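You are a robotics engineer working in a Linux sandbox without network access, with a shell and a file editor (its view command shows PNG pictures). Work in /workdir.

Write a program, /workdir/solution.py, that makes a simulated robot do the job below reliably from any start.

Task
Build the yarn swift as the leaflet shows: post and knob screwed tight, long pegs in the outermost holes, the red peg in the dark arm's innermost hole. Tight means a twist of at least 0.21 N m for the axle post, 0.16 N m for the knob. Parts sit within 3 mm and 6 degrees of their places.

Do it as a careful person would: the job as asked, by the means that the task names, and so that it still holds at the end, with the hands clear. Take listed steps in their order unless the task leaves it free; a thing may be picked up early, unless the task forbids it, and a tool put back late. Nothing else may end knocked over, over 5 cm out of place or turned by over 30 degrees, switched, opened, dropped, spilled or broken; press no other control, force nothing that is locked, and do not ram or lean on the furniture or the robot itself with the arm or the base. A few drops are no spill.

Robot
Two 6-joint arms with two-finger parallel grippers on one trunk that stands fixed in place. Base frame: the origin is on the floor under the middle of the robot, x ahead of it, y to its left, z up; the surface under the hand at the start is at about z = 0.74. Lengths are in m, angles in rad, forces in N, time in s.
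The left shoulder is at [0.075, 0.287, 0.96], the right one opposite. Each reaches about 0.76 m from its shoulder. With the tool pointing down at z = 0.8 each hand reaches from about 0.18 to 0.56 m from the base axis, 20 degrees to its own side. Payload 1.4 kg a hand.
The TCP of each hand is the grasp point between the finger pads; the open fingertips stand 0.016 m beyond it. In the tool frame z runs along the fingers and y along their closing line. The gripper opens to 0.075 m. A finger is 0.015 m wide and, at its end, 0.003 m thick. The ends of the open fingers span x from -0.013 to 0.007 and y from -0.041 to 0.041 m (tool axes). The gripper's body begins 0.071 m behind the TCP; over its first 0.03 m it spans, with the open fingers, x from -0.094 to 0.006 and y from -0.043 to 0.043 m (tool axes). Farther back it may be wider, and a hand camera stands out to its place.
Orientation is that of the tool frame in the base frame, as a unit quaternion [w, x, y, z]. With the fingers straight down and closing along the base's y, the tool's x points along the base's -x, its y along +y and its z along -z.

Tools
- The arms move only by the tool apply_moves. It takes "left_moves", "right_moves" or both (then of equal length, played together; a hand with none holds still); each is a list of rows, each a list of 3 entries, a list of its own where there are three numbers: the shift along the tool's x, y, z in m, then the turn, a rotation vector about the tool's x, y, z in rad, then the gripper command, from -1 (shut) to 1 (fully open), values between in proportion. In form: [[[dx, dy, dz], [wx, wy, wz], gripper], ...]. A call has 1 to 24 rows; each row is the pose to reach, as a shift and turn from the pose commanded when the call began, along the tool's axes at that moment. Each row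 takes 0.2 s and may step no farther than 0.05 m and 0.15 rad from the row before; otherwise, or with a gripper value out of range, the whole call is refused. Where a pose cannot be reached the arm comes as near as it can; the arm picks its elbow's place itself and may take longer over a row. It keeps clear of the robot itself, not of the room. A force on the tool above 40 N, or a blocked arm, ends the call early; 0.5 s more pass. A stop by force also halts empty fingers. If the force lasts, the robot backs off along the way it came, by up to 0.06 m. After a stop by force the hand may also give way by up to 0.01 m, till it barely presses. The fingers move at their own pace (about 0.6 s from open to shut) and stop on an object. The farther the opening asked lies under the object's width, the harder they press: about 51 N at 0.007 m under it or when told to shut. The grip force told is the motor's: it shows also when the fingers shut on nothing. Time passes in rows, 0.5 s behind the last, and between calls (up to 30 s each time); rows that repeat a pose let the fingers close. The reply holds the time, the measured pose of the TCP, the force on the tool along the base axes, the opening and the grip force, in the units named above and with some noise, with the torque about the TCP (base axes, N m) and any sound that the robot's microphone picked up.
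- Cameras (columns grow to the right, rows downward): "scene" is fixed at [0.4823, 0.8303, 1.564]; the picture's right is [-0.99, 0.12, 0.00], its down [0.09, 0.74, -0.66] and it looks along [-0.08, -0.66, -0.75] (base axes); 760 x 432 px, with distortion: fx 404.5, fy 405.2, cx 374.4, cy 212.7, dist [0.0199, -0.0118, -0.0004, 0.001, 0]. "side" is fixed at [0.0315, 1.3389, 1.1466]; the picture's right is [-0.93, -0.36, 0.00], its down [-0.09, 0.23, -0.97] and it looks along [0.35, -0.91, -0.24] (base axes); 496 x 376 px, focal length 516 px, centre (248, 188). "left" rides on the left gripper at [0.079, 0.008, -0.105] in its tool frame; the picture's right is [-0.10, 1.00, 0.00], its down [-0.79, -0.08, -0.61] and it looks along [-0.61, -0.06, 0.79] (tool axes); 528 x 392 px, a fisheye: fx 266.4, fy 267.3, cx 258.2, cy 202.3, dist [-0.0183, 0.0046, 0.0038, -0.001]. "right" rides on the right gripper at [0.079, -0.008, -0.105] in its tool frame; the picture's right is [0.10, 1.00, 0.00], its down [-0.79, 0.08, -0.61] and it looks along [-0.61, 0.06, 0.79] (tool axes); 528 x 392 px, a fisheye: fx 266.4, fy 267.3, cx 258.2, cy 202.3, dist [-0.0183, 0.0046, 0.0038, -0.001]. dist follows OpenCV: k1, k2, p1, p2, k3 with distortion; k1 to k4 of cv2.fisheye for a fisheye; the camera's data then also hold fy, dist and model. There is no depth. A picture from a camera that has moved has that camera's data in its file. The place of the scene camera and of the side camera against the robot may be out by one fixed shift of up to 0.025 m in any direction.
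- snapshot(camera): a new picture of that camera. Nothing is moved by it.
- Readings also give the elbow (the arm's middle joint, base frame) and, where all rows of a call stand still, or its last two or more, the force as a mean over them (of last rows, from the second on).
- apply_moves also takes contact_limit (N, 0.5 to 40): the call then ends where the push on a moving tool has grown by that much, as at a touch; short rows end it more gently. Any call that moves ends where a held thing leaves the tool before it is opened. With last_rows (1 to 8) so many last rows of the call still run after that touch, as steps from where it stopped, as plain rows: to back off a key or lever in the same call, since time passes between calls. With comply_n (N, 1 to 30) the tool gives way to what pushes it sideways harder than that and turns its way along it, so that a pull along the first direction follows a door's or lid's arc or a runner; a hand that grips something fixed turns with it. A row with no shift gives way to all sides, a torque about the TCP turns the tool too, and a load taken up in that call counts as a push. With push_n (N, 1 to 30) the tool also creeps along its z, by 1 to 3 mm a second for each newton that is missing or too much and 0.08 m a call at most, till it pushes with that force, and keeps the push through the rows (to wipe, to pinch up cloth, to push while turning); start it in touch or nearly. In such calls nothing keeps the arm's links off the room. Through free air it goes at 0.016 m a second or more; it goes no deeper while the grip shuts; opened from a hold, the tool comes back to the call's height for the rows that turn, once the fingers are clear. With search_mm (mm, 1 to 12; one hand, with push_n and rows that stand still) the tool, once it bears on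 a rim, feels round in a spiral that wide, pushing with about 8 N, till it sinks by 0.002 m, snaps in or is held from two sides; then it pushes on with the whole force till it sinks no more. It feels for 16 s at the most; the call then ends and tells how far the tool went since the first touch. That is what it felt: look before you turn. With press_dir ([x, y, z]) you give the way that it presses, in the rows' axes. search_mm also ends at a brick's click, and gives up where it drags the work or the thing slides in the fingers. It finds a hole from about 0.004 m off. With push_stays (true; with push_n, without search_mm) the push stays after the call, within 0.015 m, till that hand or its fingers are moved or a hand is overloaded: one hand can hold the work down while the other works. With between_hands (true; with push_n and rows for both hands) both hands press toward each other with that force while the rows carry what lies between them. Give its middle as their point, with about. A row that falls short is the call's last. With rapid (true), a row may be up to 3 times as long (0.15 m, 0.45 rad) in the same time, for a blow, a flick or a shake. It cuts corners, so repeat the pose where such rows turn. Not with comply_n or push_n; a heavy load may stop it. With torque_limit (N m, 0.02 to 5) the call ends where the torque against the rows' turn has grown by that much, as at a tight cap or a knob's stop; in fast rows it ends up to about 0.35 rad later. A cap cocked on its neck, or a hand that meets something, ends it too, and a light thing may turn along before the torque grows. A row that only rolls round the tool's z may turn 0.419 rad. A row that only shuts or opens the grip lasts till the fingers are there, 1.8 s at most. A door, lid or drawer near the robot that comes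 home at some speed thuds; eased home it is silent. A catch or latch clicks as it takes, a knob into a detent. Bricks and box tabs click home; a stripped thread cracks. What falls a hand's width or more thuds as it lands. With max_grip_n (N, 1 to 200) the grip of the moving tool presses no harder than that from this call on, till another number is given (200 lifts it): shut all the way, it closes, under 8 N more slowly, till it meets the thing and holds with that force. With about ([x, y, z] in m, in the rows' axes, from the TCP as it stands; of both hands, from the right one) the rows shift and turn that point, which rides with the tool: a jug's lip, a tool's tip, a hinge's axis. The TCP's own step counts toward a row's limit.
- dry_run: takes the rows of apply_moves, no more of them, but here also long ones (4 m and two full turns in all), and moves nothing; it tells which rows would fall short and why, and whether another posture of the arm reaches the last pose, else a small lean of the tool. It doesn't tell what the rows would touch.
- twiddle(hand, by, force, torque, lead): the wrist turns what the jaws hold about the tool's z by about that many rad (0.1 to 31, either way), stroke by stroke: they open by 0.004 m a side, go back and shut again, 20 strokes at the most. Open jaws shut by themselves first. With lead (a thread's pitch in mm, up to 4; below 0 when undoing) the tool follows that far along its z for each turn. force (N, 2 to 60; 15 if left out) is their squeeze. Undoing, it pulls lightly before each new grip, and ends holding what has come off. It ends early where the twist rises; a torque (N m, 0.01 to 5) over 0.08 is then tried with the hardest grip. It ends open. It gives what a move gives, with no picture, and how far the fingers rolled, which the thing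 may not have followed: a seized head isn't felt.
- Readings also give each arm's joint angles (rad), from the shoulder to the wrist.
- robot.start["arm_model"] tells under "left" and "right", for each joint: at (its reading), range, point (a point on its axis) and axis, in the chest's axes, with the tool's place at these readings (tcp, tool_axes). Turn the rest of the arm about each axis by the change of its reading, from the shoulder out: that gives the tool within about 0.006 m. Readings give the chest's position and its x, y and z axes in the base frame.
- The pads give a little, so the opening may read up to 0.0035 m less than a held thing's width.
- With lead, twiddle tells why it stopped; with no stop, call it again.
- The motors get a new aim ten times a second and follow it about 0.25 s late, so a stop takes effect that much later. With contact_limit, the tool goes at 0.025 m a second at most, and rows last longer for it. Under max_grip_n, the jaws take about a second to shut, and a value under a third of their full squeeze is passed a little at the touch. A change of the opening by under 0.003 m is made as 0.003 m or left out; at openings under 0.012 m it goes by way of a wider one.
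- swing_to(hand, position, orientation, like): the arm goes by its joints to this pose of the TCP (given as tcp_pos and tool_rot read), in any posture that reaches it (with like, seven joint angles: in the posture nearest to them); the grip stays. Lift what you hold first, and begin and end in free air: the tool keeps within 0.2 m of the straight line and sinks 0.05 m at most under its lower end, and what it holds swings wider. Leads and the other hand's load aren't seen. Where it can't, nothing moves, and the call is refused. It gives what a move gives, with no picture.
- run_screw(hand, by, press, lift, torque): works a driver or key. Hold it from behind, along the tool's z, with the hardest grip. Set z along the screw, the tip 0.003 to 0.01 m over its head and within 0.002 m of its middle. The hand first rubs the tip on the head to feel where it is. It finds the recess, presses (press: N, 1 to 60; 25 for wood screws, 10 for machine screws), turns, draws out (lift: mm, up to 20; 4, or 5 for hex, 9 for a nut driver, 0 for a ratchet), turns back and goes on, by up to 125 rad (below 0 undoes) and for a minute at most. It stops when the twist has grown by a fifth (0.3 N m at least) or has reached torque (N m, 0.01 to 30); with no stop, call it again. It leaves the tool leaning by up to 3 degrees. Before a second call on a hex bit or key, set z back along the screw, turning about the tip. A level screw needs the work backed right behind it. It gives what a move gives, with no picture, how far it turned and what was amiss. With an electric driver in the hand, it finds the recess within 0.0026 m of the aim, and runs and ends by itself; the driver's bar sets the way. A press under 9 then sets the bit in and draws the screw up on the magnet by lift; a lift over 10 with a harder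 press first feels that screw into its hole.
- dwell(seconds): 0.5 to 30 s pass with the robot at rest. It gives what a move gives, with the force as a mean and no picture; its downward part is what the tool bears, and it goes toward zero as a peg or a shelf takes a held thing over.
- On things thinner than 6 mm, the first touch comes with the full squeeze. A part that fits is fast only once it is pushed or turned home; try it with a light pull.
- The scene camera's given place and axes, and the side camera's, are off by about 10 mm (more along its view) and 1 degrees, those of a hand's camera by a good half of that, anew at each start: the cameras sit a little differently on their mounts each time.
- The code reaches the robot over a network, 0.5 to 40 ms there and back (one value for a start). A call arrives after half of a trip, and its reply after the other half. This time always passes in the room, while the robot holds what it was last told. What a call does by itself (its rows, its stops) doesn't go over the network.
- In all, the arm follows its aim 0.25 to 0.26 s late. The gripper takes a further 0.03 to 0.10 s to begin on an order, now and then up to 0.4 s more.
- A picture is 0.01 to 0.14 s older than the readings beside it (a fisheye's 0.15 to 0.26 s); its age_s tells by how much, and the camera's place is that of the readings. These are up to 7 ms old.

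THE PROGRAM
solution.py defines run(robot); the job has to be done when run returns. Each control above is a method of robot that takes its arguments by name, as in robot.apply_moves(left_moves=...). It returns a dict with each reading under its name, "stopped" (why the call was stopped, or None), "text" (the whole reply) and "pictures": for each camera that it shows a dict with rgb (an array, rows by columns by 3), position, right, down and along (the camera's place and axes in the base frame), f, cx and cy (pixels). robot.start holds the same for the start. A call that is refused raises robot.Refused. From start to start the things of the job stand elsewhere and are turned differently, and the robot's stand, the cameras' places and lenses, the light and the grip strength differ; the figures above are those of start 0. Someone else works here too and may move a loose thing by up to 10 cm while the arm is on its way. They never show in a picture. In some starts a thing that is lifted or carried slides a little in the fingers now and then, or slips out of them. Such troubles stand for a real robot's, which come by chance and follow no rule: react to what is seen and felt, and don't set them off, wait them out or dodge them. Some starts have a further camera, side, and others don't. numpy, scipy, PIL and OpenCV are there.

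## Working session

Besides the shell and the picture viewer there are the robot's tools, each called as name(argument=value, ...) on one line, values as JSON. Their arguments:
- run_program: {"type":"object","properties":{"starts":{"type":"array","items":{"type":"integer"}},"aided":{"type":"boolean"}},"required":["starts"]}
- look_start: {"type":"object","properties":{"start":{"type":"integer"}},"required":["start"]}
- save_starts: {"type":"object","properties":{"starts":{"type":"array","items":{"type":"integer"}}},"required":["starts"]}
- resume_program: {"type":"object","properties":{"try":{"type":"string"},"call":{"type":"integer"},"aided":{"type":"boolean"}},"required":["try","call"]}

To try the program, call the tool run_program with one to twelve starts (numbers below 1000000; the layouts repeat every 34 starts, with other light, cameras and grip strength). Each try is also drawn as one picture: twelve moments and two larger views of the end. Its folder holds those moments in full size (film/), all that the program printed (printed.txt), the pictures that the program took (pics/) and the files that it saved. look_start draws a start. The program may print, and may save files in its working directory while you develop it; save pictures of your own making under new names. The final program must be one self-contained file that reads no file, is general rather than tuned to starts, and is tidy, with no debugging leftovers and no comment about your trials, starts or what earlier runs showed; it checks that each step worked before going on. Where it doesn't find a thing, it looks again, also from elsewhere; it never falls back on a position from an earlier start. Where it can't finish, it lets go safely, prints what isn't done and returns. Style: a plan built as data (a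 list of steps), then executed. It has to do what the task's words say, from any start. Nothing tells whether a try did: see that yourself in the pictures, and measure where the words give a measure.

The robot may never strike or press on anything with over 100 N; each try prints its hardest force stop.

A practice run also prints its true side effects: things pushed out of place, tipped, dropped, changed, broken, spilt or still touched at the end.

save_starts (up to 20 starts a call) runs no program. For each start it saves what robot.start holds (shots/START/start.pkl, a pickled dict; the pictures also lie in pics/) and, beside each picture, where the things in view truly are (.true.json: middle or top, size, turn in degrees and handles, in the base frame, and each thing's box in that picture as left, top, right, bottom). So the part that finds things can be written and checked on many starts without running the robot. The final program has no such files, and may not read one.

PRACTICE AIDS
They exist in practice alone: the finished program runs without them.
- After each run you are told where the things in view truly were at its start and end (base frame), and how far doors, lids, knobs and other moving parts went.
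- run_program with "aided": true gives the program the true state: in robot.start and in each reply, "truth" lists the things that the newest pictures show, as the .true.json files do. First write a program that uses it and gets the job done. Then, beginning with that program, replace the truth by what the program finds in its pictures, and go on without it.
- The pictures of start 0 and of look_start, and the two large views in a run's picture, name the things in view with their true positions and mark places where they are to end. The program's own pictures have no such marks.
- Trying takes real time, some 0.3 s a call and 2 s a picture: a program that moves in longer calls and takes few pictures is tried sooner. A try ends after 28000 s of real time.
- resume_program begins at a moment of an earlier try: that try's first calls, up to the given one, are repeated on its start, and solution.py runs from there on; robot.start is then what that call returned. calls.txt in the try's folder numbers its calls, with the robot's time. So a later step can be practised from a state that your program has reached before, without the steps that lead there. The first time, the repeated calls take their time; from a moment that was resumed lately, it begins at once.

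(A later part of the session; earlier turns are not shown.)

```bash
cd /workdir; cat src/h_rig.py src/i_eyes.py
```

```text
# ---------------------------------------------------------------- talking to the robot

ROWS_PER_CALL = 24


class Rig:
    """Moves the arms in terms of their true poses and keeps the belief up with the readings."""

    def __init__(self, robot):
        self.robot, self.world, self.room = robot, World(SHAPES), Room()
        self.arms, self.parts = list(self.world.arms.values()), self.world.parts
        self.aims, self.openings, self.shut = {}, dict.fromkeys(self.arms, FULL_GAP), set()
        self.take(robot.start)
        for arm in self.arms:
            self.resync(arm)

    def take(self, reply):
        self.reply = reply
        for arm in self.arms:
            joints = np.delete(self.reading(arm, "joint angles"), 2)
            # The position of the TCP is read more finely than the joints are.
            slopes = joint_jacobian(arm.side, joints)[:3]
            miss = self.reading(arm, "tcp_pos") - forward(arm.side, joints)[0][:3, 3]
            joints += slopes.T @ np.linalg.solve(slopes @ slopes.T + 0.04 * np.eye(3), miss)
            self.world.move_arm(arm, joints)
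            arm.gap = float(self.reading(arm, "finger_gap"))

    def reading(self, arm, name):
        return np.array(self.reply[f"{arm.name}_{name}"])

    def call(self, control, **arguments):
        try:
            self.take(getattr(self.robot, control)(**arguments))
        except self.robot.Refused as refusal:
            raise Trouble(f"{control} was refused: {refusal}") from refusal
        return self.reply

    def picture(self, arm):
        picture = self.robot.snapshot(camera=arm.name)["pictures"][arm.name]
        return View(picture, arm, self.world.other(arm))

    def resync(self, arm):
        self.aims[arm] = forward(arm.side, arm.joints)[0]

    def send(self, arm, aims, **options):
        """Plays frames, given as the tool is read, as rows. Tells whether all were played."""
        for first in range(0, len(aims), ROWS_PER_CALL):
            batch = aims[first:first + ROWS_PER_CALL]
            steps = inv(self.aims[arm]) @ batch
            grip = -1 if arm in self.shut else 2 * self.openings[arm] / FULL_GAP - 1
            rows = [[step[:3, 3].tolist(), rotvec(step).tolist(), grip] for step in steps]
            reply = self.call("apply_moves", **{f"{arm.name}_moves": rows}, **options)
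            self.aims[arm] = batch[-1]
            if reply["stopped"] or "out of reach" in reply["text"]:
                self.resync(arm)
                return False
        return True

    def follow(self, arm, path, speed=1.0):
        """Goes along postures, easing in and out."""
        tools = forward(arm.side, path)[0]
        steps = inv(tools[:-1]) @ tools[1:]
        rows = np.r_[0, np.cumsum(np.maximum(norm(steps[:, :3, 3]) / 0.04, norm(rotvec(steps)) / 0.12) + 1e-9)]
        count = math.ceil(rows[-1] / speed) + 2
        pace = np.minimum(np.minimum(np.arange(count) + 1, np.arange(count)[::-1] + 1), 3).cumsum()
        places = np.r_[pace, pace[-1]] / pace[-1] * rows[-1]
        joints = np.stack([np.interp(places, rows, column) for column in path.T], -1)
        if not self.send(arm, forward(arm.side, joints)[0]):
            raise Trouble(f"the {arm.name} arm was stopped on its way")
        lag = offset(self.aims[arm], forward(arm.side, arm.joints)[0])
        if norm(lag[:3]) > 0.012 or norm(lag[3:]) > 2.5 * DEG:
            self.resync(arm)

    def obstacles(self, *without):
        return [part for part in self.world.known() if part.root.parent is None and part not in without]

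    def go_to(self, arm, joints):
        """Takes a free path to a posture."""
        load = self.world.held_by(arm)
        space = Space(self.room, self.obstacles(), [(arm, arm.joints) for arm in self.arms])
        gap = arm.gap if arm in self.shut else self.openings[arm]
        path = find_path(space, arm, joints, gap, load, self.world.random)
        self.follow(arm, path, 0.6 if load else 1.0)

    def go(self, arm, tool):
        self.go_to(arm, np.clip(arm.joints_for(tool)[0], LOWEST + 0.01, HIGHEST - 0.01))

    def aimed(self, arm):
        """The true pose that the present command stands for."""
        return arm.tool_at(backward(arm.side, self.aims[arm])[0])

    def trace(self, arm, tools, **options):
        """Plays true poses as rows."""
        return self.send(arm, forward(arm.side, arm.joints_for(np.asarray(tools))[0])[0], **options)

    def slide(self, arm, *tools, pace=0.012):
        """Goes in straight lines from pose to pose."""
        rows = [self.aimed(arm)]
        for tool in tools:
            start, twist = rows[-1], offset(rows[-1], tool)
            count = math.ceil(max(norm(twist[:3]) / pace, norm(twist[3:]) / 0.08, 1))
            rows += [nudge(start, twist * share) for share in np.linspace(0, 1, count + 1)[1:]] + [tool]
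        if not self.trace(arm, rows[1:]):
            raise Trouble(f"the {arm.name} arm was stopped on its way")

    def shut_hand(self, arm):
        self.shut.add(arm)
        self.send(arm, np.array([self.aims[arm]] * 3))

    def open_hand(self, arm, opening=None):
        self.shut.discard(arm)
        self.openings[arm] = opening or self.openings[arm]
        self.send(arm, np.array([self.aims[arm]] * 3))

    def grips(self, arm, part):
        return abs(arm.gap - part.shape.width + 0.001) < 0.005

    def lift(self, arm, height, pace=0.012):
        self.slide(arm, shifted(arm.pose, height * Z), pace=pace)


class Descent:
    """Lowers a hand step by step, learning how far it comes to rest from its command."""

    def __init__(self, rig, arm):
        self.rig, self.arm, self.lag, self.steps = rig, arm, np.zeros(6), 0

    def to(self, tool, lift=0.0, pace=0.002):
        """Comes down on a pose, after first rising over it if a lift is given."""
        aim = nudge(tool, -self.lag)
        self.rig.slide(self.arm, *[shifted(aim, lift * Z)] * (lift > 0), aim, pace=pace)
        return offset(tool, self.arm.pose)

    def learn(self, miss):
        self.steps += 1
        self.lag += np.clip(miss, -spread(10, 2), spread(10, 2)) / min(self.steps, 3)

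    def through_air(self, tool, pace=0.004):
        self.learn(self.to(tool, pace=pace))


# ---------------------------------------------------------------- looking

# Poses at which the hands rest and from which they look over the table: x, y, heading and tilt.
RESTS = {"left": (0.25, 0.46, 0.7, 0), "right": (0.26, -0.3, 0, 0)}
LOOKOUTS = {
    "left": [(0.27, 0.3, 0, 0), (0.3, 0.12, -1.6, 0), (0.42, 0.1, -0.55, 0.4), (0.46, 0.3, 0, 0.6),
             (0.42, 0.5, 0.5, 0.4), (0.3, 0.46, 1.5, 0), (0.4, 0.34, -1, 0.25)],
    "right": [(0.27, -0.28, 0, 0), (0.3, -0.12, 1.6, 0), (0.42, -0.1, 0.55, 0.4), (0.46, -0.26, 0, 0.6),
              (0.36, -0.22, -0.9, 0.2)],
}
CREEP = spread(0.7, 1.0)
SLIP = spread(5, 8)
JOSTLED = spread((1, 1, 0), (0, 0, 0.7))
NUDGED = spread((5, 5, 0), (0, 0, 4))
ROTOR_BUMPED = spread(0, (0.2, 0.2, 3))


def lookout(x, y, yaw, tilt):
    return frame((x, y, 1.0), tool_axes(yaw, tilt))


class Eyes(Rig):
    """Finds the parts and keeps track of them."""

    def __init__(self, robot):
        super().__init__(robot)
        self.sought = []
        for arm in self.arms:
            arm.table_tone = table_tone(robot.start["pictures"][arm.name])

    def rest(self, arm):
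        pose = lookout(*RESTS[arm.name])
        if norm(offset(arm.pose, pose)) > 0.2 or norm(arm.pose[:3, 3] - pose[:3, 3]) > 0.03:
            self.go(arm, pose)

    def space(self, *without):
        """For planning: what is in the way of a hand while the other one rests."""
        postures = [(arm, arm.joints_for(lookout(*RESTS[arm.name]))[0]) for arm in self.arms]
        return Space(self.room, self.obstacles(*without), postures)

    def missing(self):
        return [part for part in self.parts.values() if part.root.state is None]

    def family(self, bearer):
        return [part for part in self.world.known() if part.rides_on(bearer)]

    def find_beneath(self, views, part):
        """Looks for a part in the seat over which it was last seen."""
        for seat in [SEATS[part.name]] if part.name in SEATS else PEG_SEATS if part.name in IN_HOLDER else ():
            parent = self.parts[seat.parent]
            if parent.root.state is not None and part.last_seen[2, 3] > TABLE + 0.004:
                last = inv(parent.pose @ seat.local) @ part.last_seen
                if norm(last[:2, 3]) < 0.012:
                    local = seat.local @ frame(axes=spins(2, heading(last)))
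                    return find_in_seat(self.world, views, part, parent, local, strung(0, seat.depth, 0.005))
        return False

    def find_missing(self, views):
        for part in self.parts.values():
            if part.state is None and part.parent is None:
                if part.name not in IN_HOLDER or self.parts["holder"].state is not None:
                    if not self.find_beneath(views, part):
                        find(self.world, self.room, views, part)
        self.take(self.reply)

    def survey(self):
        """Calibrates both arms on the long parts, maps the table and finds all parts."""
        world, views = self.world, []
        for arm in self.arms[::-1]:
            self.rest(arm)
        for arm in self.arms:
            for pose in LOOKOUTS[arm.name]:
                self.go(arm, lookout(*pose))
                views.append(view := self.picture(arm))
                world.fit(view, [arm])
                view.mask_robot()
                world.fit(view, world.known())
                for part in self.missing():
                    if not part.shape.round:
                        find(world, self.room, [view], part)
            self.rest(arm)
        self.refit(views)
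        for part in self.parts.values():
            world.forget(part)
        self.find_missing(views)
        self.refit(views)
        for view in views:
            self.room.add(view)
        self.room.map_edges(world.known())

    def look_from_afar(self, spot):
        """Yields pictures from all lookouts, those near a spot first; never twice from one place."""
        stations = [(arm, lookout(*pose)) for arm in self.arms for pose in LOOKOUTS[arm.name]]
        stations.sort(key=lambda station: norm(apply(station[1], (-0.18, 0, 0.24)) - spot))
        for arm, pose in stations:
            with suppress(Trouble):
                self.rest(self.world.other(arm))
                self.go(arm, nudge(pose, self.world.random.uniform(-1, 1, 6) * spread((20, 30, 0), (0, 0, 8))))
                yield self.look(arm)

    def locate(self, *needed):
        """Looks for the parts that are needed or have newly gone missing."""
        def wanted():
            return [part for part in self.missing() if part in needed or part not in self.sought]

        views = []
        for view in self.look_from_afar(wanted()[0].root.last_seen[:3, 3]) if wanted() else ():
            views.append(view)
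            self.find_missing(views)
            if not wanted():
                break
        self.sought = self.missing()
        for part in wanted():
            raise Trouble(f"the {part.name} isn't to be seen")

    def refit(self, views):
        for view in views:
            self.world.revisit(view)
            self.world.fit(view, self.world.known())
        self.take(self.reply)

    def verdict(self, view, part):
        """Whether a picture shows a part where it is thought to be; None if it can't tell."""
        share, length = self.world.support(view, [part]).get(part, (0, 0))
        table, in_view = coverage(view, part, BLUE)
        if length < (14 if part.shape.round else 45):
            return None
        if share < 0.35 or table > 0.3 and in_view > 0.3 and share < 0.6:
            return False
        return True if share > 0.5 else None

    def look(self, arm):
        """Corrects the belief by a new picture, and finds again what has moved."""
        world, view, held = self.world, self.picture(arm), self.world.held_by(arm)
        if held:
            if not self.grips(arm, held):
                raise Trouble(f"the {held.name} has slipped out")
            world.loosen(held, CREEP)
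        parts, before = [part for part in world.known() if part.root.parent in (None, arm)], world.remember()
        world.fit(view, parts)
        doubted = [part.mover for part in parts
                   if (part is part.mover or not part.shape.round) and self.verdict(view, part) is False]
        astray = [part for part in parts if part in doubted]
        if astray:
            world.recall(before)
            world.fit(view, [part for part in parts if part.mover not in astray])
        for mover in astray:
            if mover.root.state is not None:
                self.follow_up(view, mover)
        return view

    def follow_up(self, view, mover):
        """Tries poses near by for a part that doesn't show as expected; forgets it if it is gone."""
        world, parts = self.world, [part for part in self.world.known() if part.mover is mover]
        believed, bare = world.remember(), coverage(view, mover, BLUE)[0] > 0.3

        def edges():
            return sum(evidence(world, view, part) for part in parts)

        def colours():
            return sum(colour_at(view, part.shape.colour, apply(part.pose, part.shape.balls[:, :3])).sum()
                       for part in parts)

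        def scan(moves, measure):
            def measured(local):
                with world.supposing(mover, local):
                    return measure()
            mover.state = max(mover.local @ moves, key=measured)

        outcomes = [(edges() + 4, believed)]
        world.fit(view, parts)
        outcomes.append((edges() + 4, world.remember()))
        world.recall(believed)
        if mover is mover.root:
            world.loosen(mover, SLIP if mover.parent else NUDGED)
        else:
            scan(frame(axes=spins(2, DEG * outward(3, 20))), colours)
            world.loosen(mover, ROTOR_BUMPED)
        world.fit(view, parts)
        if mover is mover.root and not mover.shape.round:
            scan(frame(np.outer(outward(1.5 * MM, 20), X)), edges)
            world.loosen(mover, JOSTLED)
            world.fit(view, parts)
        outcomes.append((edges(), world.remember()))
        world.recall(max(outcomes, key=lambda outcome: outcome[0])[1])
        if bare and mover.parent is None and not self.verdict(view, mover):
            world.recall(believed)
            world.forget(mover)
```

```bash
cd /workdir; cat src/e_world.py src/f_find.py
```

```text
# ---------------------------------------------------------------- what is believed to be where

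def spread(shift, turn):
    """Six standard deviations from those of the shift in mm and the turn in degrees."""
    return np.r_[np.broadcast_to(shift, 3) * MM, np.broadcast_to(turn, 3) * DEG]


ANYWHERE = spread(30, 20)
ON_TABLE = spread((np.inf, np.inf, 0.1), (0.05, 0.05, np.inf))
# What all edges of a part in one picture may be off by together.
PICTURE_BIAS = np.diag(spread(0.15, 0.06) ** 2)


class Arm:
    """An arm's readings, and the errors that lie between them and its true pose."""
    # Rows: stand (shift, turn); then by joint: zero, give under torque, backlash, passing slack.
    USUAL = np.array([spread(0, (0, -0.75, 0)), np.zeros(6), DEG * np.array([0, 0.06, 0.05, 0.4, 0.7, 0]),
                      DEG * np.array([-0.11, -0.03, -0.03, 0, 0, 0]), np.zeros(6)])
    DOUBT = np.array([spread(10, 0.35), spread(6, 2.8), DEG * np.array([0, 0.03, 0.04, 0.3, 0.4, 0]),
                      spread(0.8, 0.04), spread(1.2, 0.13)])

    def __init__(self, name):
        self.name, self.side = name, SIDES[name]
        self.parent, self.state = None, self.USUAL
        self.joints, self.drift = None, np.zeros(6)
        self.gap, self.table_tone, self.camera = FULL_GAP, None, None

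    def correct(self, step):
        self.state = self.state + step.reshape(5, 6)

    def stand(self):
        pivot = frame((0.06, 0.3 * self.side, 0.9))
        return nudge(pivot, self.state[0]) @ inv(pivot)

    def true_joints(self, joints):
        _, zero, give, backlash, slack = self.state
        return joints + zero + give * gravity_torques(self.side, joints) + backlash * self.drift + slack

    def tool_at(self, joints):
        return self.stand() @ forward(self.side, self.true_joints(joints))[0]

    def joints_for(self, tools):
        """Joint readings that put the true tool at these frames, and the stretch it takes."""
        joints, stretch = backward(self.side, inv(self.stand()) @ tools)
        return 2 * joints - self.true_joints(joints), stretch

    def bearing_down(self, tools, force):
        """The poses to aim at so that the soft joints press straight down at these frames."""
        joints = self.joints_for(tools)[0]
        frames, points, ways = forward(self.side, joints)
        torques = (ways * np.cross(frames[..., None, :3, 3] - points, -force * Z)).sum(-1)
        return self.tool_at(joints + torques / JOINT_STIFFNESS)

    @property
    def pose(self):
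        return self.tool_at(self.joints)

    def jacobian(self, size):
        by_joint = joint_jacobian(self.side, self.true_joints(self.joints))
        matrix = np.zeros((6, size))
        matrix[:, self.span] = np.hstack([
            carry((0.06, 0.3 * self.side, 0.9), self.pose[:3, 3]), by_joint,
            by_joint * gravity_torques(self.side, self.joints), by_joint * self.drift, by_joint])
        return matrix

    def balls(self, joints=None, gap=None):
        """Balls that fill the hand and then the links, for one posture or many."""
        joints = self.joints if joints is None else joints
        tools, points, _ = forward(self.side, self.true_joints(joints))
        hand = hand_balls(self.gap if gap is None else gap)
        centres = np.concatenate([apply(tools, hand[:, :3]), along_links(points, LINK_BALLS)], -2)
        radii = np.r_[hand[:, 3], [radius for _, _, radius in LINK_BALLS]]
        return np.concatenate([apply(self.stand(), centres), 0 * centres[..., :1] + radii[:, None]], -1)


class Body:
    """A part or a camera. Its state is its pose in its parent: an arm, a part or the room."""

    def __init__(self, name, shape=None, parent=None, local=None):
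        self.name, self.shape, self.parent, self.state = name, shape, parent, local
        self.last_seen = frame((0.45, 0, TABLE))

    @property
    def local(self):
        return self.state

    @property
    def pose(self):
        return self.parent.pose @ self.state if self.parent else self.state

    @property
    def root(self):
        return self.parent.root if isinstance(self.parent, Body) and self.parent.shape else self

    @property
    def mover(self):
        """The part with which this one moves: its root, or the dark arm that turns on the post."""
        return self if self.root is self or self.shape is DARK_ARM else self.parent.mover

    def rides_on(self, other):
        return self is other or self.root is not self and self.parent.rides_on(other)

    def correct(self, step):
        if self.state is not None:
            self.state = nudge(self.state, step)

    def jacobian(self, size):
        matrix = np.zeros((6, size))
        matrix[:, self.span] = np.eye(6)
        if self.parent is None:
            return matrix
        outer = self.parent.pose
        return both(outer) @ matrix + carry(outer[:3, 3], apply(outer, self.state[:3, 3])) @ self.parent.jacobian(size)


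class World:
    """A Kalman filter over both arms, their cameras and all parts."""

    def __init__(self, shapes):
        self.arms = {name: Arm(name) for name in SIDES}
        self.parts = {name: Body(name, shape) for name, shape in shapes.items()}
        self.members, self.cov, self.random = [], np.zeros((0, 0)), np.random.default_rng(0)
        for arm in self.arms.values():
            arm.camera = Body("camera", parent=arm, local=MOUNTS[arm.side])
            self.enrol(arm, Arm.DOUBT.ravel())
            self.enrol(arm.camera, spread((4, 4, 5.5), 0.4))
        for part in self.parts.values():
            self.enrol(part, ANYWHERE)

    def enrol(self, member, doubt):
        member.span = slice(len(self.cov), len(self.cov) + len(doubt))
        self.members.append(member)
        self.cov = linalg.block_diag(self.cov, np.diag(doubt ** 2))

    def known(self):
        return [part for part in self.parts.values() if part.root.state is not None]

    def other(self, arm):
        return next(other for other in self.arms.values() if other is not arm)

    def held_by(self, arm):
        return next((part for part in self.parts.values() if part.parent is arm), None)

    def remember(self):
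        return self.cov.copy(), [(member.parent, member.state) for member in self.members]

    def recall(self, memory):
        self.cov = memory[0].copy()
        for member, (parent, state) in zip(self.members, memory[1]):
            member.parent, member.state = parent, state

    @contextmanager
    def supposing(self, part, local):
        """For planning: the belief with a part at another pose in its parent."""
        state, part.state = part.state, local
        yield
        part.state = state

    def correct(self, step):
        for member in self.members:
            member.correct(step[member.span])

    def move_arm(self, arm, joints):
        """Takes new joint readings; the slack seen at the old ones fades with the way gone."""
        change = joints - (joints if arm.joints is None else arm.joints)
        arm.joints, arm.drift = joints, np.clip(arm.drift + change / 0.003, -1, 1)
        kept = np.exp(-np.abs(change) / 0.15 - norm(change) / 1.5 - 0.01)
        slack = np.arange(arm.span.stop - 6, arm.span.stop)
        arm.state = arm.state * np.r_[np.ones((4, 6)), [kept]]
        self.cov[slack] *= kept[:, None]
        self.cov[:, slack] *= kept
        self.cov[slack, slack] += Arm.DOUBT[4] ** 2 * (1 - kept ** 2)

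    def revisit(self, view):
        """Takes an arm back, in thought, to where a picture was taken."""
        if view.arm.joints is not view.joints:
            self.move_arm(view.arm, view.joints)

    def forget(self, part):
        if part.root.state is not None:
            part.last_seen = part.pose
        part.parent = part.state = None

    def put(self, part, parent, local, doubt):
        """Forgets what was known of a part and starts from a new guess."""
        part.parent, part.state = parent, local
        self.cov[part.span] = self.cov[:, part.span] = 0
        self.loosen(part, doubt)

    def loosen(self, part, doubt):
        self.cov[part.span, part.span] += np.diag(doubt ** 2)

    def attach(self, part, parent):
        """Lets a part ride on another parent from where it is now."""
        size, pose = len(self.cov), part.pose
        change, rows = np.eye(size), part.jacobian(size)
        if parent is not None:
            rows = both(parent.pose).T @ (rows - carry(parent.pose[:3, 3], pose[:3, 3]) @ parent.jacobian(size))
            pose = inv(parent.pose) @ pose
        change[part.span] = rows
        part.parent, part.state, self.cov = parent, pose, change @ self.cov @ change.T

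    def pin(self, part, local, doubt):
        """Takes it as measured that a part has this pose in its parent, where doubt is finite."""
        used = np.isfinite(doubt)
        index = np.arange(part.span.start, part.span.stop)[used]
        gain = self.cov[:, index] @ np.linalg.inv(self.cov[np.ix_(index, index)] + np.diag(doubt[used] ** 2))
        self.correct(gain @ offset(part.local, local)[used])
        self.cov = self.cov - gain @ self.cov[index]

    def against(self, part, other):
        """Jacobian of a part's twist against another member, in the room's axes."""
        size = len(self.cov)
        return part.jacobian(size) - carry(other.pose[:3, 3], part.pose[:3, 3]) @ other.jacobian(size)

    def matches(self, view, targets, limit):
        screens = [([SHELF], frame())] + [(part.shape.solids, inv(part.pose)) for part in self.known()]
        found = {}
        for target in targets:
            link = self.against(target, view.arm.camera)
            shape, hiding = (view.fingers, []) if target is view.arm else (target.shape, screens)
            match = view.match(shape, target.pose, hiding, link @ self.cov @ link.T, limit)
            if match:
                found[target] = match, link
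        return found

    def rough_fit(self, view, found):
        """Searches at random for the best step in those ways in which the doubt spans pixels."""
        links = np.vstack([link for _, link in found.values()])
        values, vectors = np.linalg.eigh(links @ self.cov @ links.T)
        steps = self.cov @ links.T @ vectors[:, values > 1e-10] / np.sqrt(values[values > 1e-10])
        effects = [match.rows @ link @ steps / math.sqrt(len(match.rows)) for match, link in found.values()]
        _, sizes, ways = np.linalg.svd(np.vstack(effects), full_matrices=False)
        steps = steps @ ways[sizes > min(1.0, sizes[0] / 2)][:10].T
        mean, scatter = np.zeros(steps.shape[1]), 1.5 * np.eye(steps.shape[1])
        for blur in (6, 4, 3, 2):
            draws = self.random.multivariate_normal(mean, scatter, 1200)
            scores = sum(view.contrast(match, draws @ (link @ steps).T, blur) for match, link in found.values())
            best = draws[np.argsort(0.25 * (draws ** 2).sum(1) - scores)[:25]]
            mean, scatter = best[:10].mean(0), np.cov(best.T) + 0.02 * scatter
        return steps @ mean

    def fit(self, view, targets):
        """Corrects the belief by the targets' edges, searching ever closer to them."""
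        total, limit, final = np.zeros(len(self.cov)), 7.0, None
        found = self.matches(view, targets, 10.0)
        if any(np.median(match.reach) > 7 for match, _ in found.values()):
            total = self.rough_fit(view, found)
            self.correct(total)
        while found := self.matches(view, targets, limit):
            links = np.vstack([link for _, link in found.values()])
            shared, start = self.cov @ links.T, total
            for _ in range(3):
                terms = [self.weigh(match, link @ (total - start)) for match, link in found.values()]
                weight = linalg.block_diag(*[term[0] for term in terms])
                blend = np.linalg.inv(np.eye(len(links)) + weight @ links @ shared)
                total = shared @ blend @ (np.concatenate([term[1] for term in terms]) + weight @ links @ total)
            self.correct(total - start)
            final = shared @ blend @ weight @ shared.T
            if limit <= 2:
                break
            limit = max(2.0, 0.7 * max(match.reach.max() for match, _ in found.values()))
        if final is not None:
            self.cov = self.cov - (final + final.T) / 2
        view.camera = view.arm.camera.pose

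    @staticmethod
    def weigh(match, twist):
        """Information in a match about the twist, and its pull, with outliers toned down."""
        misses = match.shifts - match.rows @ twist
        scale = np.maximum(0.8, match.reach / 2.5)
        weights = match.weights * (match.strength > 0) / (1 + (misses / scale) ** 2) ** 2 / scale ** 2
        information = match.rows.T @ (match.rows * weights[:, None])
        soften = np.linalg.inv(np.eye(6) + information @ PICTURE_BIAS)
        return soften @ information, soften @ match.rows.T @ (weights * misses)

    def support(self, view, targets):
        """For the targets in view: the share of their outline that is there, and its length."""
        shares = {}
        for target, (match, _) in self.matches(view, targets, 2.0).items():
            hit = (match.strength > 0) & (np.abs(match.shifts) < 1.2)
            ways = unit(match.rows[:, :3]) * np.sqrt(match.weights * match.outline)[:, None]
            weakest = linalg.eigvalsh(ways[hit].T @ ways[hit] + 1.5 * np.eye(3), ways.T @ ways + 1.5 * np.eye(3))[0]
            length = (ways ** 2).sum()
            shares[target] = min((ways[hit] ** 2).sum() / (length + 1e-9), 1.3 * weakest), length
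        return shares


# ---------------------------------------------------------------- finding parts on the table

CELL = 5 * MM
GRID = np.stack(np.meshgrid(np.arange(0, 1, CELL), np.arange(-0.8, 1, CELL), [TABLE], indexing="ij"), -1)[:, :, 0]
LOOKALIKES = {BASE: [FOOT, HOLDER], FOOT: [BASE, HOLDER]}
LONG_PEGS = [f"long peg {number}" for number in (1, 2, 3, 4)]
IN_HOLDER = {name: frame((0.055 * (slot - 2), 0, 0.005)) for slot, name in enumerate(["red peg"] + LONG_PEGS)}
SHAPES = {"holder": HOLDER, "light arm": LIGHT_ARM, "dark arm": DARK_ARM, "base": BASE, "foot": FOOT,
          "knob": KNOB, "washer 1": WASHER, "washer 2": WASHER, "post": POST, "red peg": RED_PEG,
          **dict.fromkeys(LONG_PEGS, LONG_PEG)}
HALF_TURN = frame(axes=spins(2, PI))


def from_above(view, height, *images):
    """What the images show at each cell of the grid, taken at some height over the table."""
    pixels = view.project(apply(inv(view.camera), GRID + height * Z))
    return [sample(image * view.clear, pixels, 0) for image in images]


def colour_at(view, colour, points):
    return sample(view.likeness(colour) * view.clear, view.project(apply(inv(view.camera), points))[None], 0)[0]


def coverage(view, part, colour):
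    """The share of a part's spots in view that show a colour, and the share that is in view."""
    spots = apply(inv(view.camera) @ part.pose, part.shape.balls[:, :3])
    pixels, sizes = view.project(spots)[None], part.shape.balls[:, 3]
    weights = sample(view.clear, pixels, 0)[0] * (sizes == sizes.max())
    return (sample(view.likeness(colour), pixels)[0] @ weights / (weights.sum() + 0.5),
            weights.sum() / (sizes == sizes.max()).sum())


def guesses(views, shape, stance, count):
    """Poses at which a stance's footprint is filled with the shape's colour and ringed by table."""
    sums = 1e-3
    for view in views:
        layers = np.array([from_above(view, height, view.likeness(shape.colour), view.likeness(BLUE), 1)
                           for height in stance.heights])
        clear = layers[:, 2].min(0)
        sums += np.array([layers[:, 0].min(0), layers[:, 1].max(0) * clear, clear]) / norm(GRID - view.camera[:3, 3]) ** 3
    filled, free = (sums[:2] / (sums[2] + 0.1)).astype(np.float32)
    half = math.ceil(max(stance.length, stance.width) / 2 / CELL) + 4
    cells = np.stack(np.meshgrid(*[np.arange(-half, half + 1) * CELL] * 2, [0], indexing="ij"), -1)[:, :, 0]
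    solid = np.r_[0, 0, 0, (stance.length or stance.width) / 2, stance.width / 2, 1,
                  0 if stance.length else stance.width / 2]
    yaws = np.arange(0, PI, min(0.26, 0.028 / stance.length)) if stance.length else [0.0]
    scores = []
    for yaw in yaws:
        depth = distance_to(cells @ spins(2, yaw), solid) / CELL
        inside, ring = np.clip(-depth, 0, 1), np.clip(depth, 0, 1) * (depth < 2.6)
        inside, ring = inside / inside.sum(), ring / ring.sum()
        scores.append(cv2.filter2D(filled, -1, inside - ring) + cv2.filter2D(free, -1, 0.6 * ring - 1.5 * inside))
    best, found = np.max(scores, 0), []
    while len(found) < count and best.max() > 0.3:
        cell = np.unravel_index(best.argmax(), best.shape)
        yaw = yaws[np.argmax([score[cell] for score in scores])]
        found.append(frame(GRID[cell], spins(2, yaw)))
        best[distance_to((GRID - GRID[cell]) @ spins(2, yaw), solid) < 0.012] = 0
    return found


def overlap(shape, pose, other):
    """How deep a shape lies in a part; below zero if they are apart."""
    centres = apply(inv(other.pose) @ pose, shape.balls[:, :3])
    return max((shape.balls[:, 3] - distance_to(centres, solid)).max() for solid in other.shape.solids)


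def lay(world, part, stance):
    """Takes it as known that a part rests on the table in this stance."""
    footprint = part.pose @ inv(stance.pose)
    world.attach(part, None)
    world.pin(part, frame((*footprint[:2, 3], TABLE), spins(2, heading(footprint))) @ stance.pose, ON_TABLE)


def evidence(world, view, part):
    """Edges and colours that speak for a part's shape and pose, less those that are missing."""
    total = -3 * colour_at(view, BLUE, apply(part.pose, part.shape.balls[:, :3])).sum()
    for match, _ in world.matches(view, [part], 2.0).values():
        total += match.weights @ (np.minimum(1, match.strength / 2.5) * (np.abs(match.shifts) < 1.2) - 0.5)
    return total


def fill_holder(world, views):
    """Puts the pegs in the holder, the red one at the end where red is seen."""
    holder, points = world.parts["holder"], apply(IN_HOLDER["red peg"], RED_PEG.balls[2:, :3])
    red = [max(colour_at(view, RED, apply(pose, points)).mean() for view in views)
           for pose in (holder.pose, holder.pose @ HALF_TURN)]
    if red[1] > red[0]:
        holder.state = holder.state @ HALF_TURN
    for name, seat in IN_HOLDER.items():
        if world.parts[name].state is None:
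            world.put(world.parts[name], holder, seat, spread((0.3, 0.3, 0.1), (0.4, 0.4, 0)))
    return max(red) > 0.5


def hole_contrast(views, pose):
    """How much a spot on top of an arm, given by a peg's seat, differs from the wood beside it."""
    points = apply(pose, [(x, 0, 0.017) for x in (-0.013, 0, 0.013)])
    total, weights = 0, 1e-3
    for view in views:
        pixels = view.project(apply(inv(view.camera), points))[None]
        before, hole, after = sample(view.tones, pixels)[0]
        weight = sample(view.clear, pixels, 0).min() / norm(points[1] - view.camera[:3, 3]) ** 3
        total += weight * min(norm(hole - before), norm(hole - after))
        weights += weight
    return total / weights


def judge(world, views, part):
    """Tells whether the pictures bear out a part's pose, and how well."""
    shares, merit, coloured = [(0, 1e-6)], 0, 0
    for view in views:
        world.revisit(view)
        world.fit(view, [part])
        shares += world.support(view, [part]).values()
        merit += evidence(world, view, part)
        coloured = max(coloured, coverage(view, part, part.shape.colour)[0])
    share, length = np.transpose(shares)
    borne_out = share @ length > 0.58 * length.sum() and length.max() > (12 if part.shape.round else 55)
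    return borne_out and coloured > 0.45, merit


def try_guess(world, views, part, stance, footprint):
    """Fits a part on the table from a guess, and judges it."""
    others = [other for other in world.known() if other.root is not part]
    world.revisit(views[0])
    camera = views[0].arm.camera
    world.put(part, camera, inv(camera.pose) @ footprint @ stance.pose, spread(9, 8))
    lay(world, part, stance)
    for view in views:
        world.revisit(view)
        world.fit(view, [part])
    filled = part.name != "holder" or world.parts["red peg"].state is not None or fill_holder(world, views)
    fits, merit = judge(world, views, part)
    if any(overlap(part.shape, part.pose, other) > 3 * MM for other in others):
        return False, -np.inf
    return filled and fits, merit


def find_in_seat(world, views, part, parent, local, heights):
    """Looks for a part in a seat or caught at some height over it."""
    before, results = world.remember(), []
    nearest = sorted(views, key=lambda view: view.distance(apply(parent.pose @ local, part.shape.balls[:, :3])))[:3]
    for height in heights:
        world.put(part, parent, shifted(local, height * Z), spread((0.7, 0.7, 1.5), (1.5, 1.5, 3)))
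        fits, merit = judge(world, nearest, part)
        results.append((merit, fits, world.remember()))
        world.recall(before)
    _, fits, memory = max(results, key=lambda result: result[0])
    if fits:
        world.recall(memory)
    return fits


def find(world, room, views, part):
    """Looks anywhere on the table for a part whose place isn't known."""
    shape, before = part.shape, world.remember()
    for stance in shape.stances[::-1]:
        for footprint in guesses(views, shape, stance, 6):
            middle = apply(footprint, np.mean(stance.heights) * Z)
            taken = any(distance_to(apply(inv(other.pose), middle), other.shape.bounds) < 0 for other in world.known())
            if taken or not room.may_be_table(middle):
                continue
            if footprint[:3, 0] @ part.last_seen[:3, 0] < 0:
                footprint = footprint @ HALF_TURN
            spots = apply(footprint @ stance.pose, shape.balls[:, :3])
            nearest = sorted(views, key=lambda view: view.distance(spots))[:3]
            rivals = [(shape, footprint)] + [(other, footprint) for other in LOOKALIKES.get(shape, [])]
            if shape.round and stance.length:
                rivals.append((shape, footprint @ HALF_TURN))
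            results = []
            for part.shape, guess in rivals:
                fits, merit = try_guess(world, nearest, part, stance, guess)
                results.append((merit, fits and part.shape is shape, world.remember()))
                world.recall(before)
            part.shape = shape
            _, fits, memory = max(results, key=lambda result: result[0])
            if fits:
                world.recall(memory)
                return True
    return False
```

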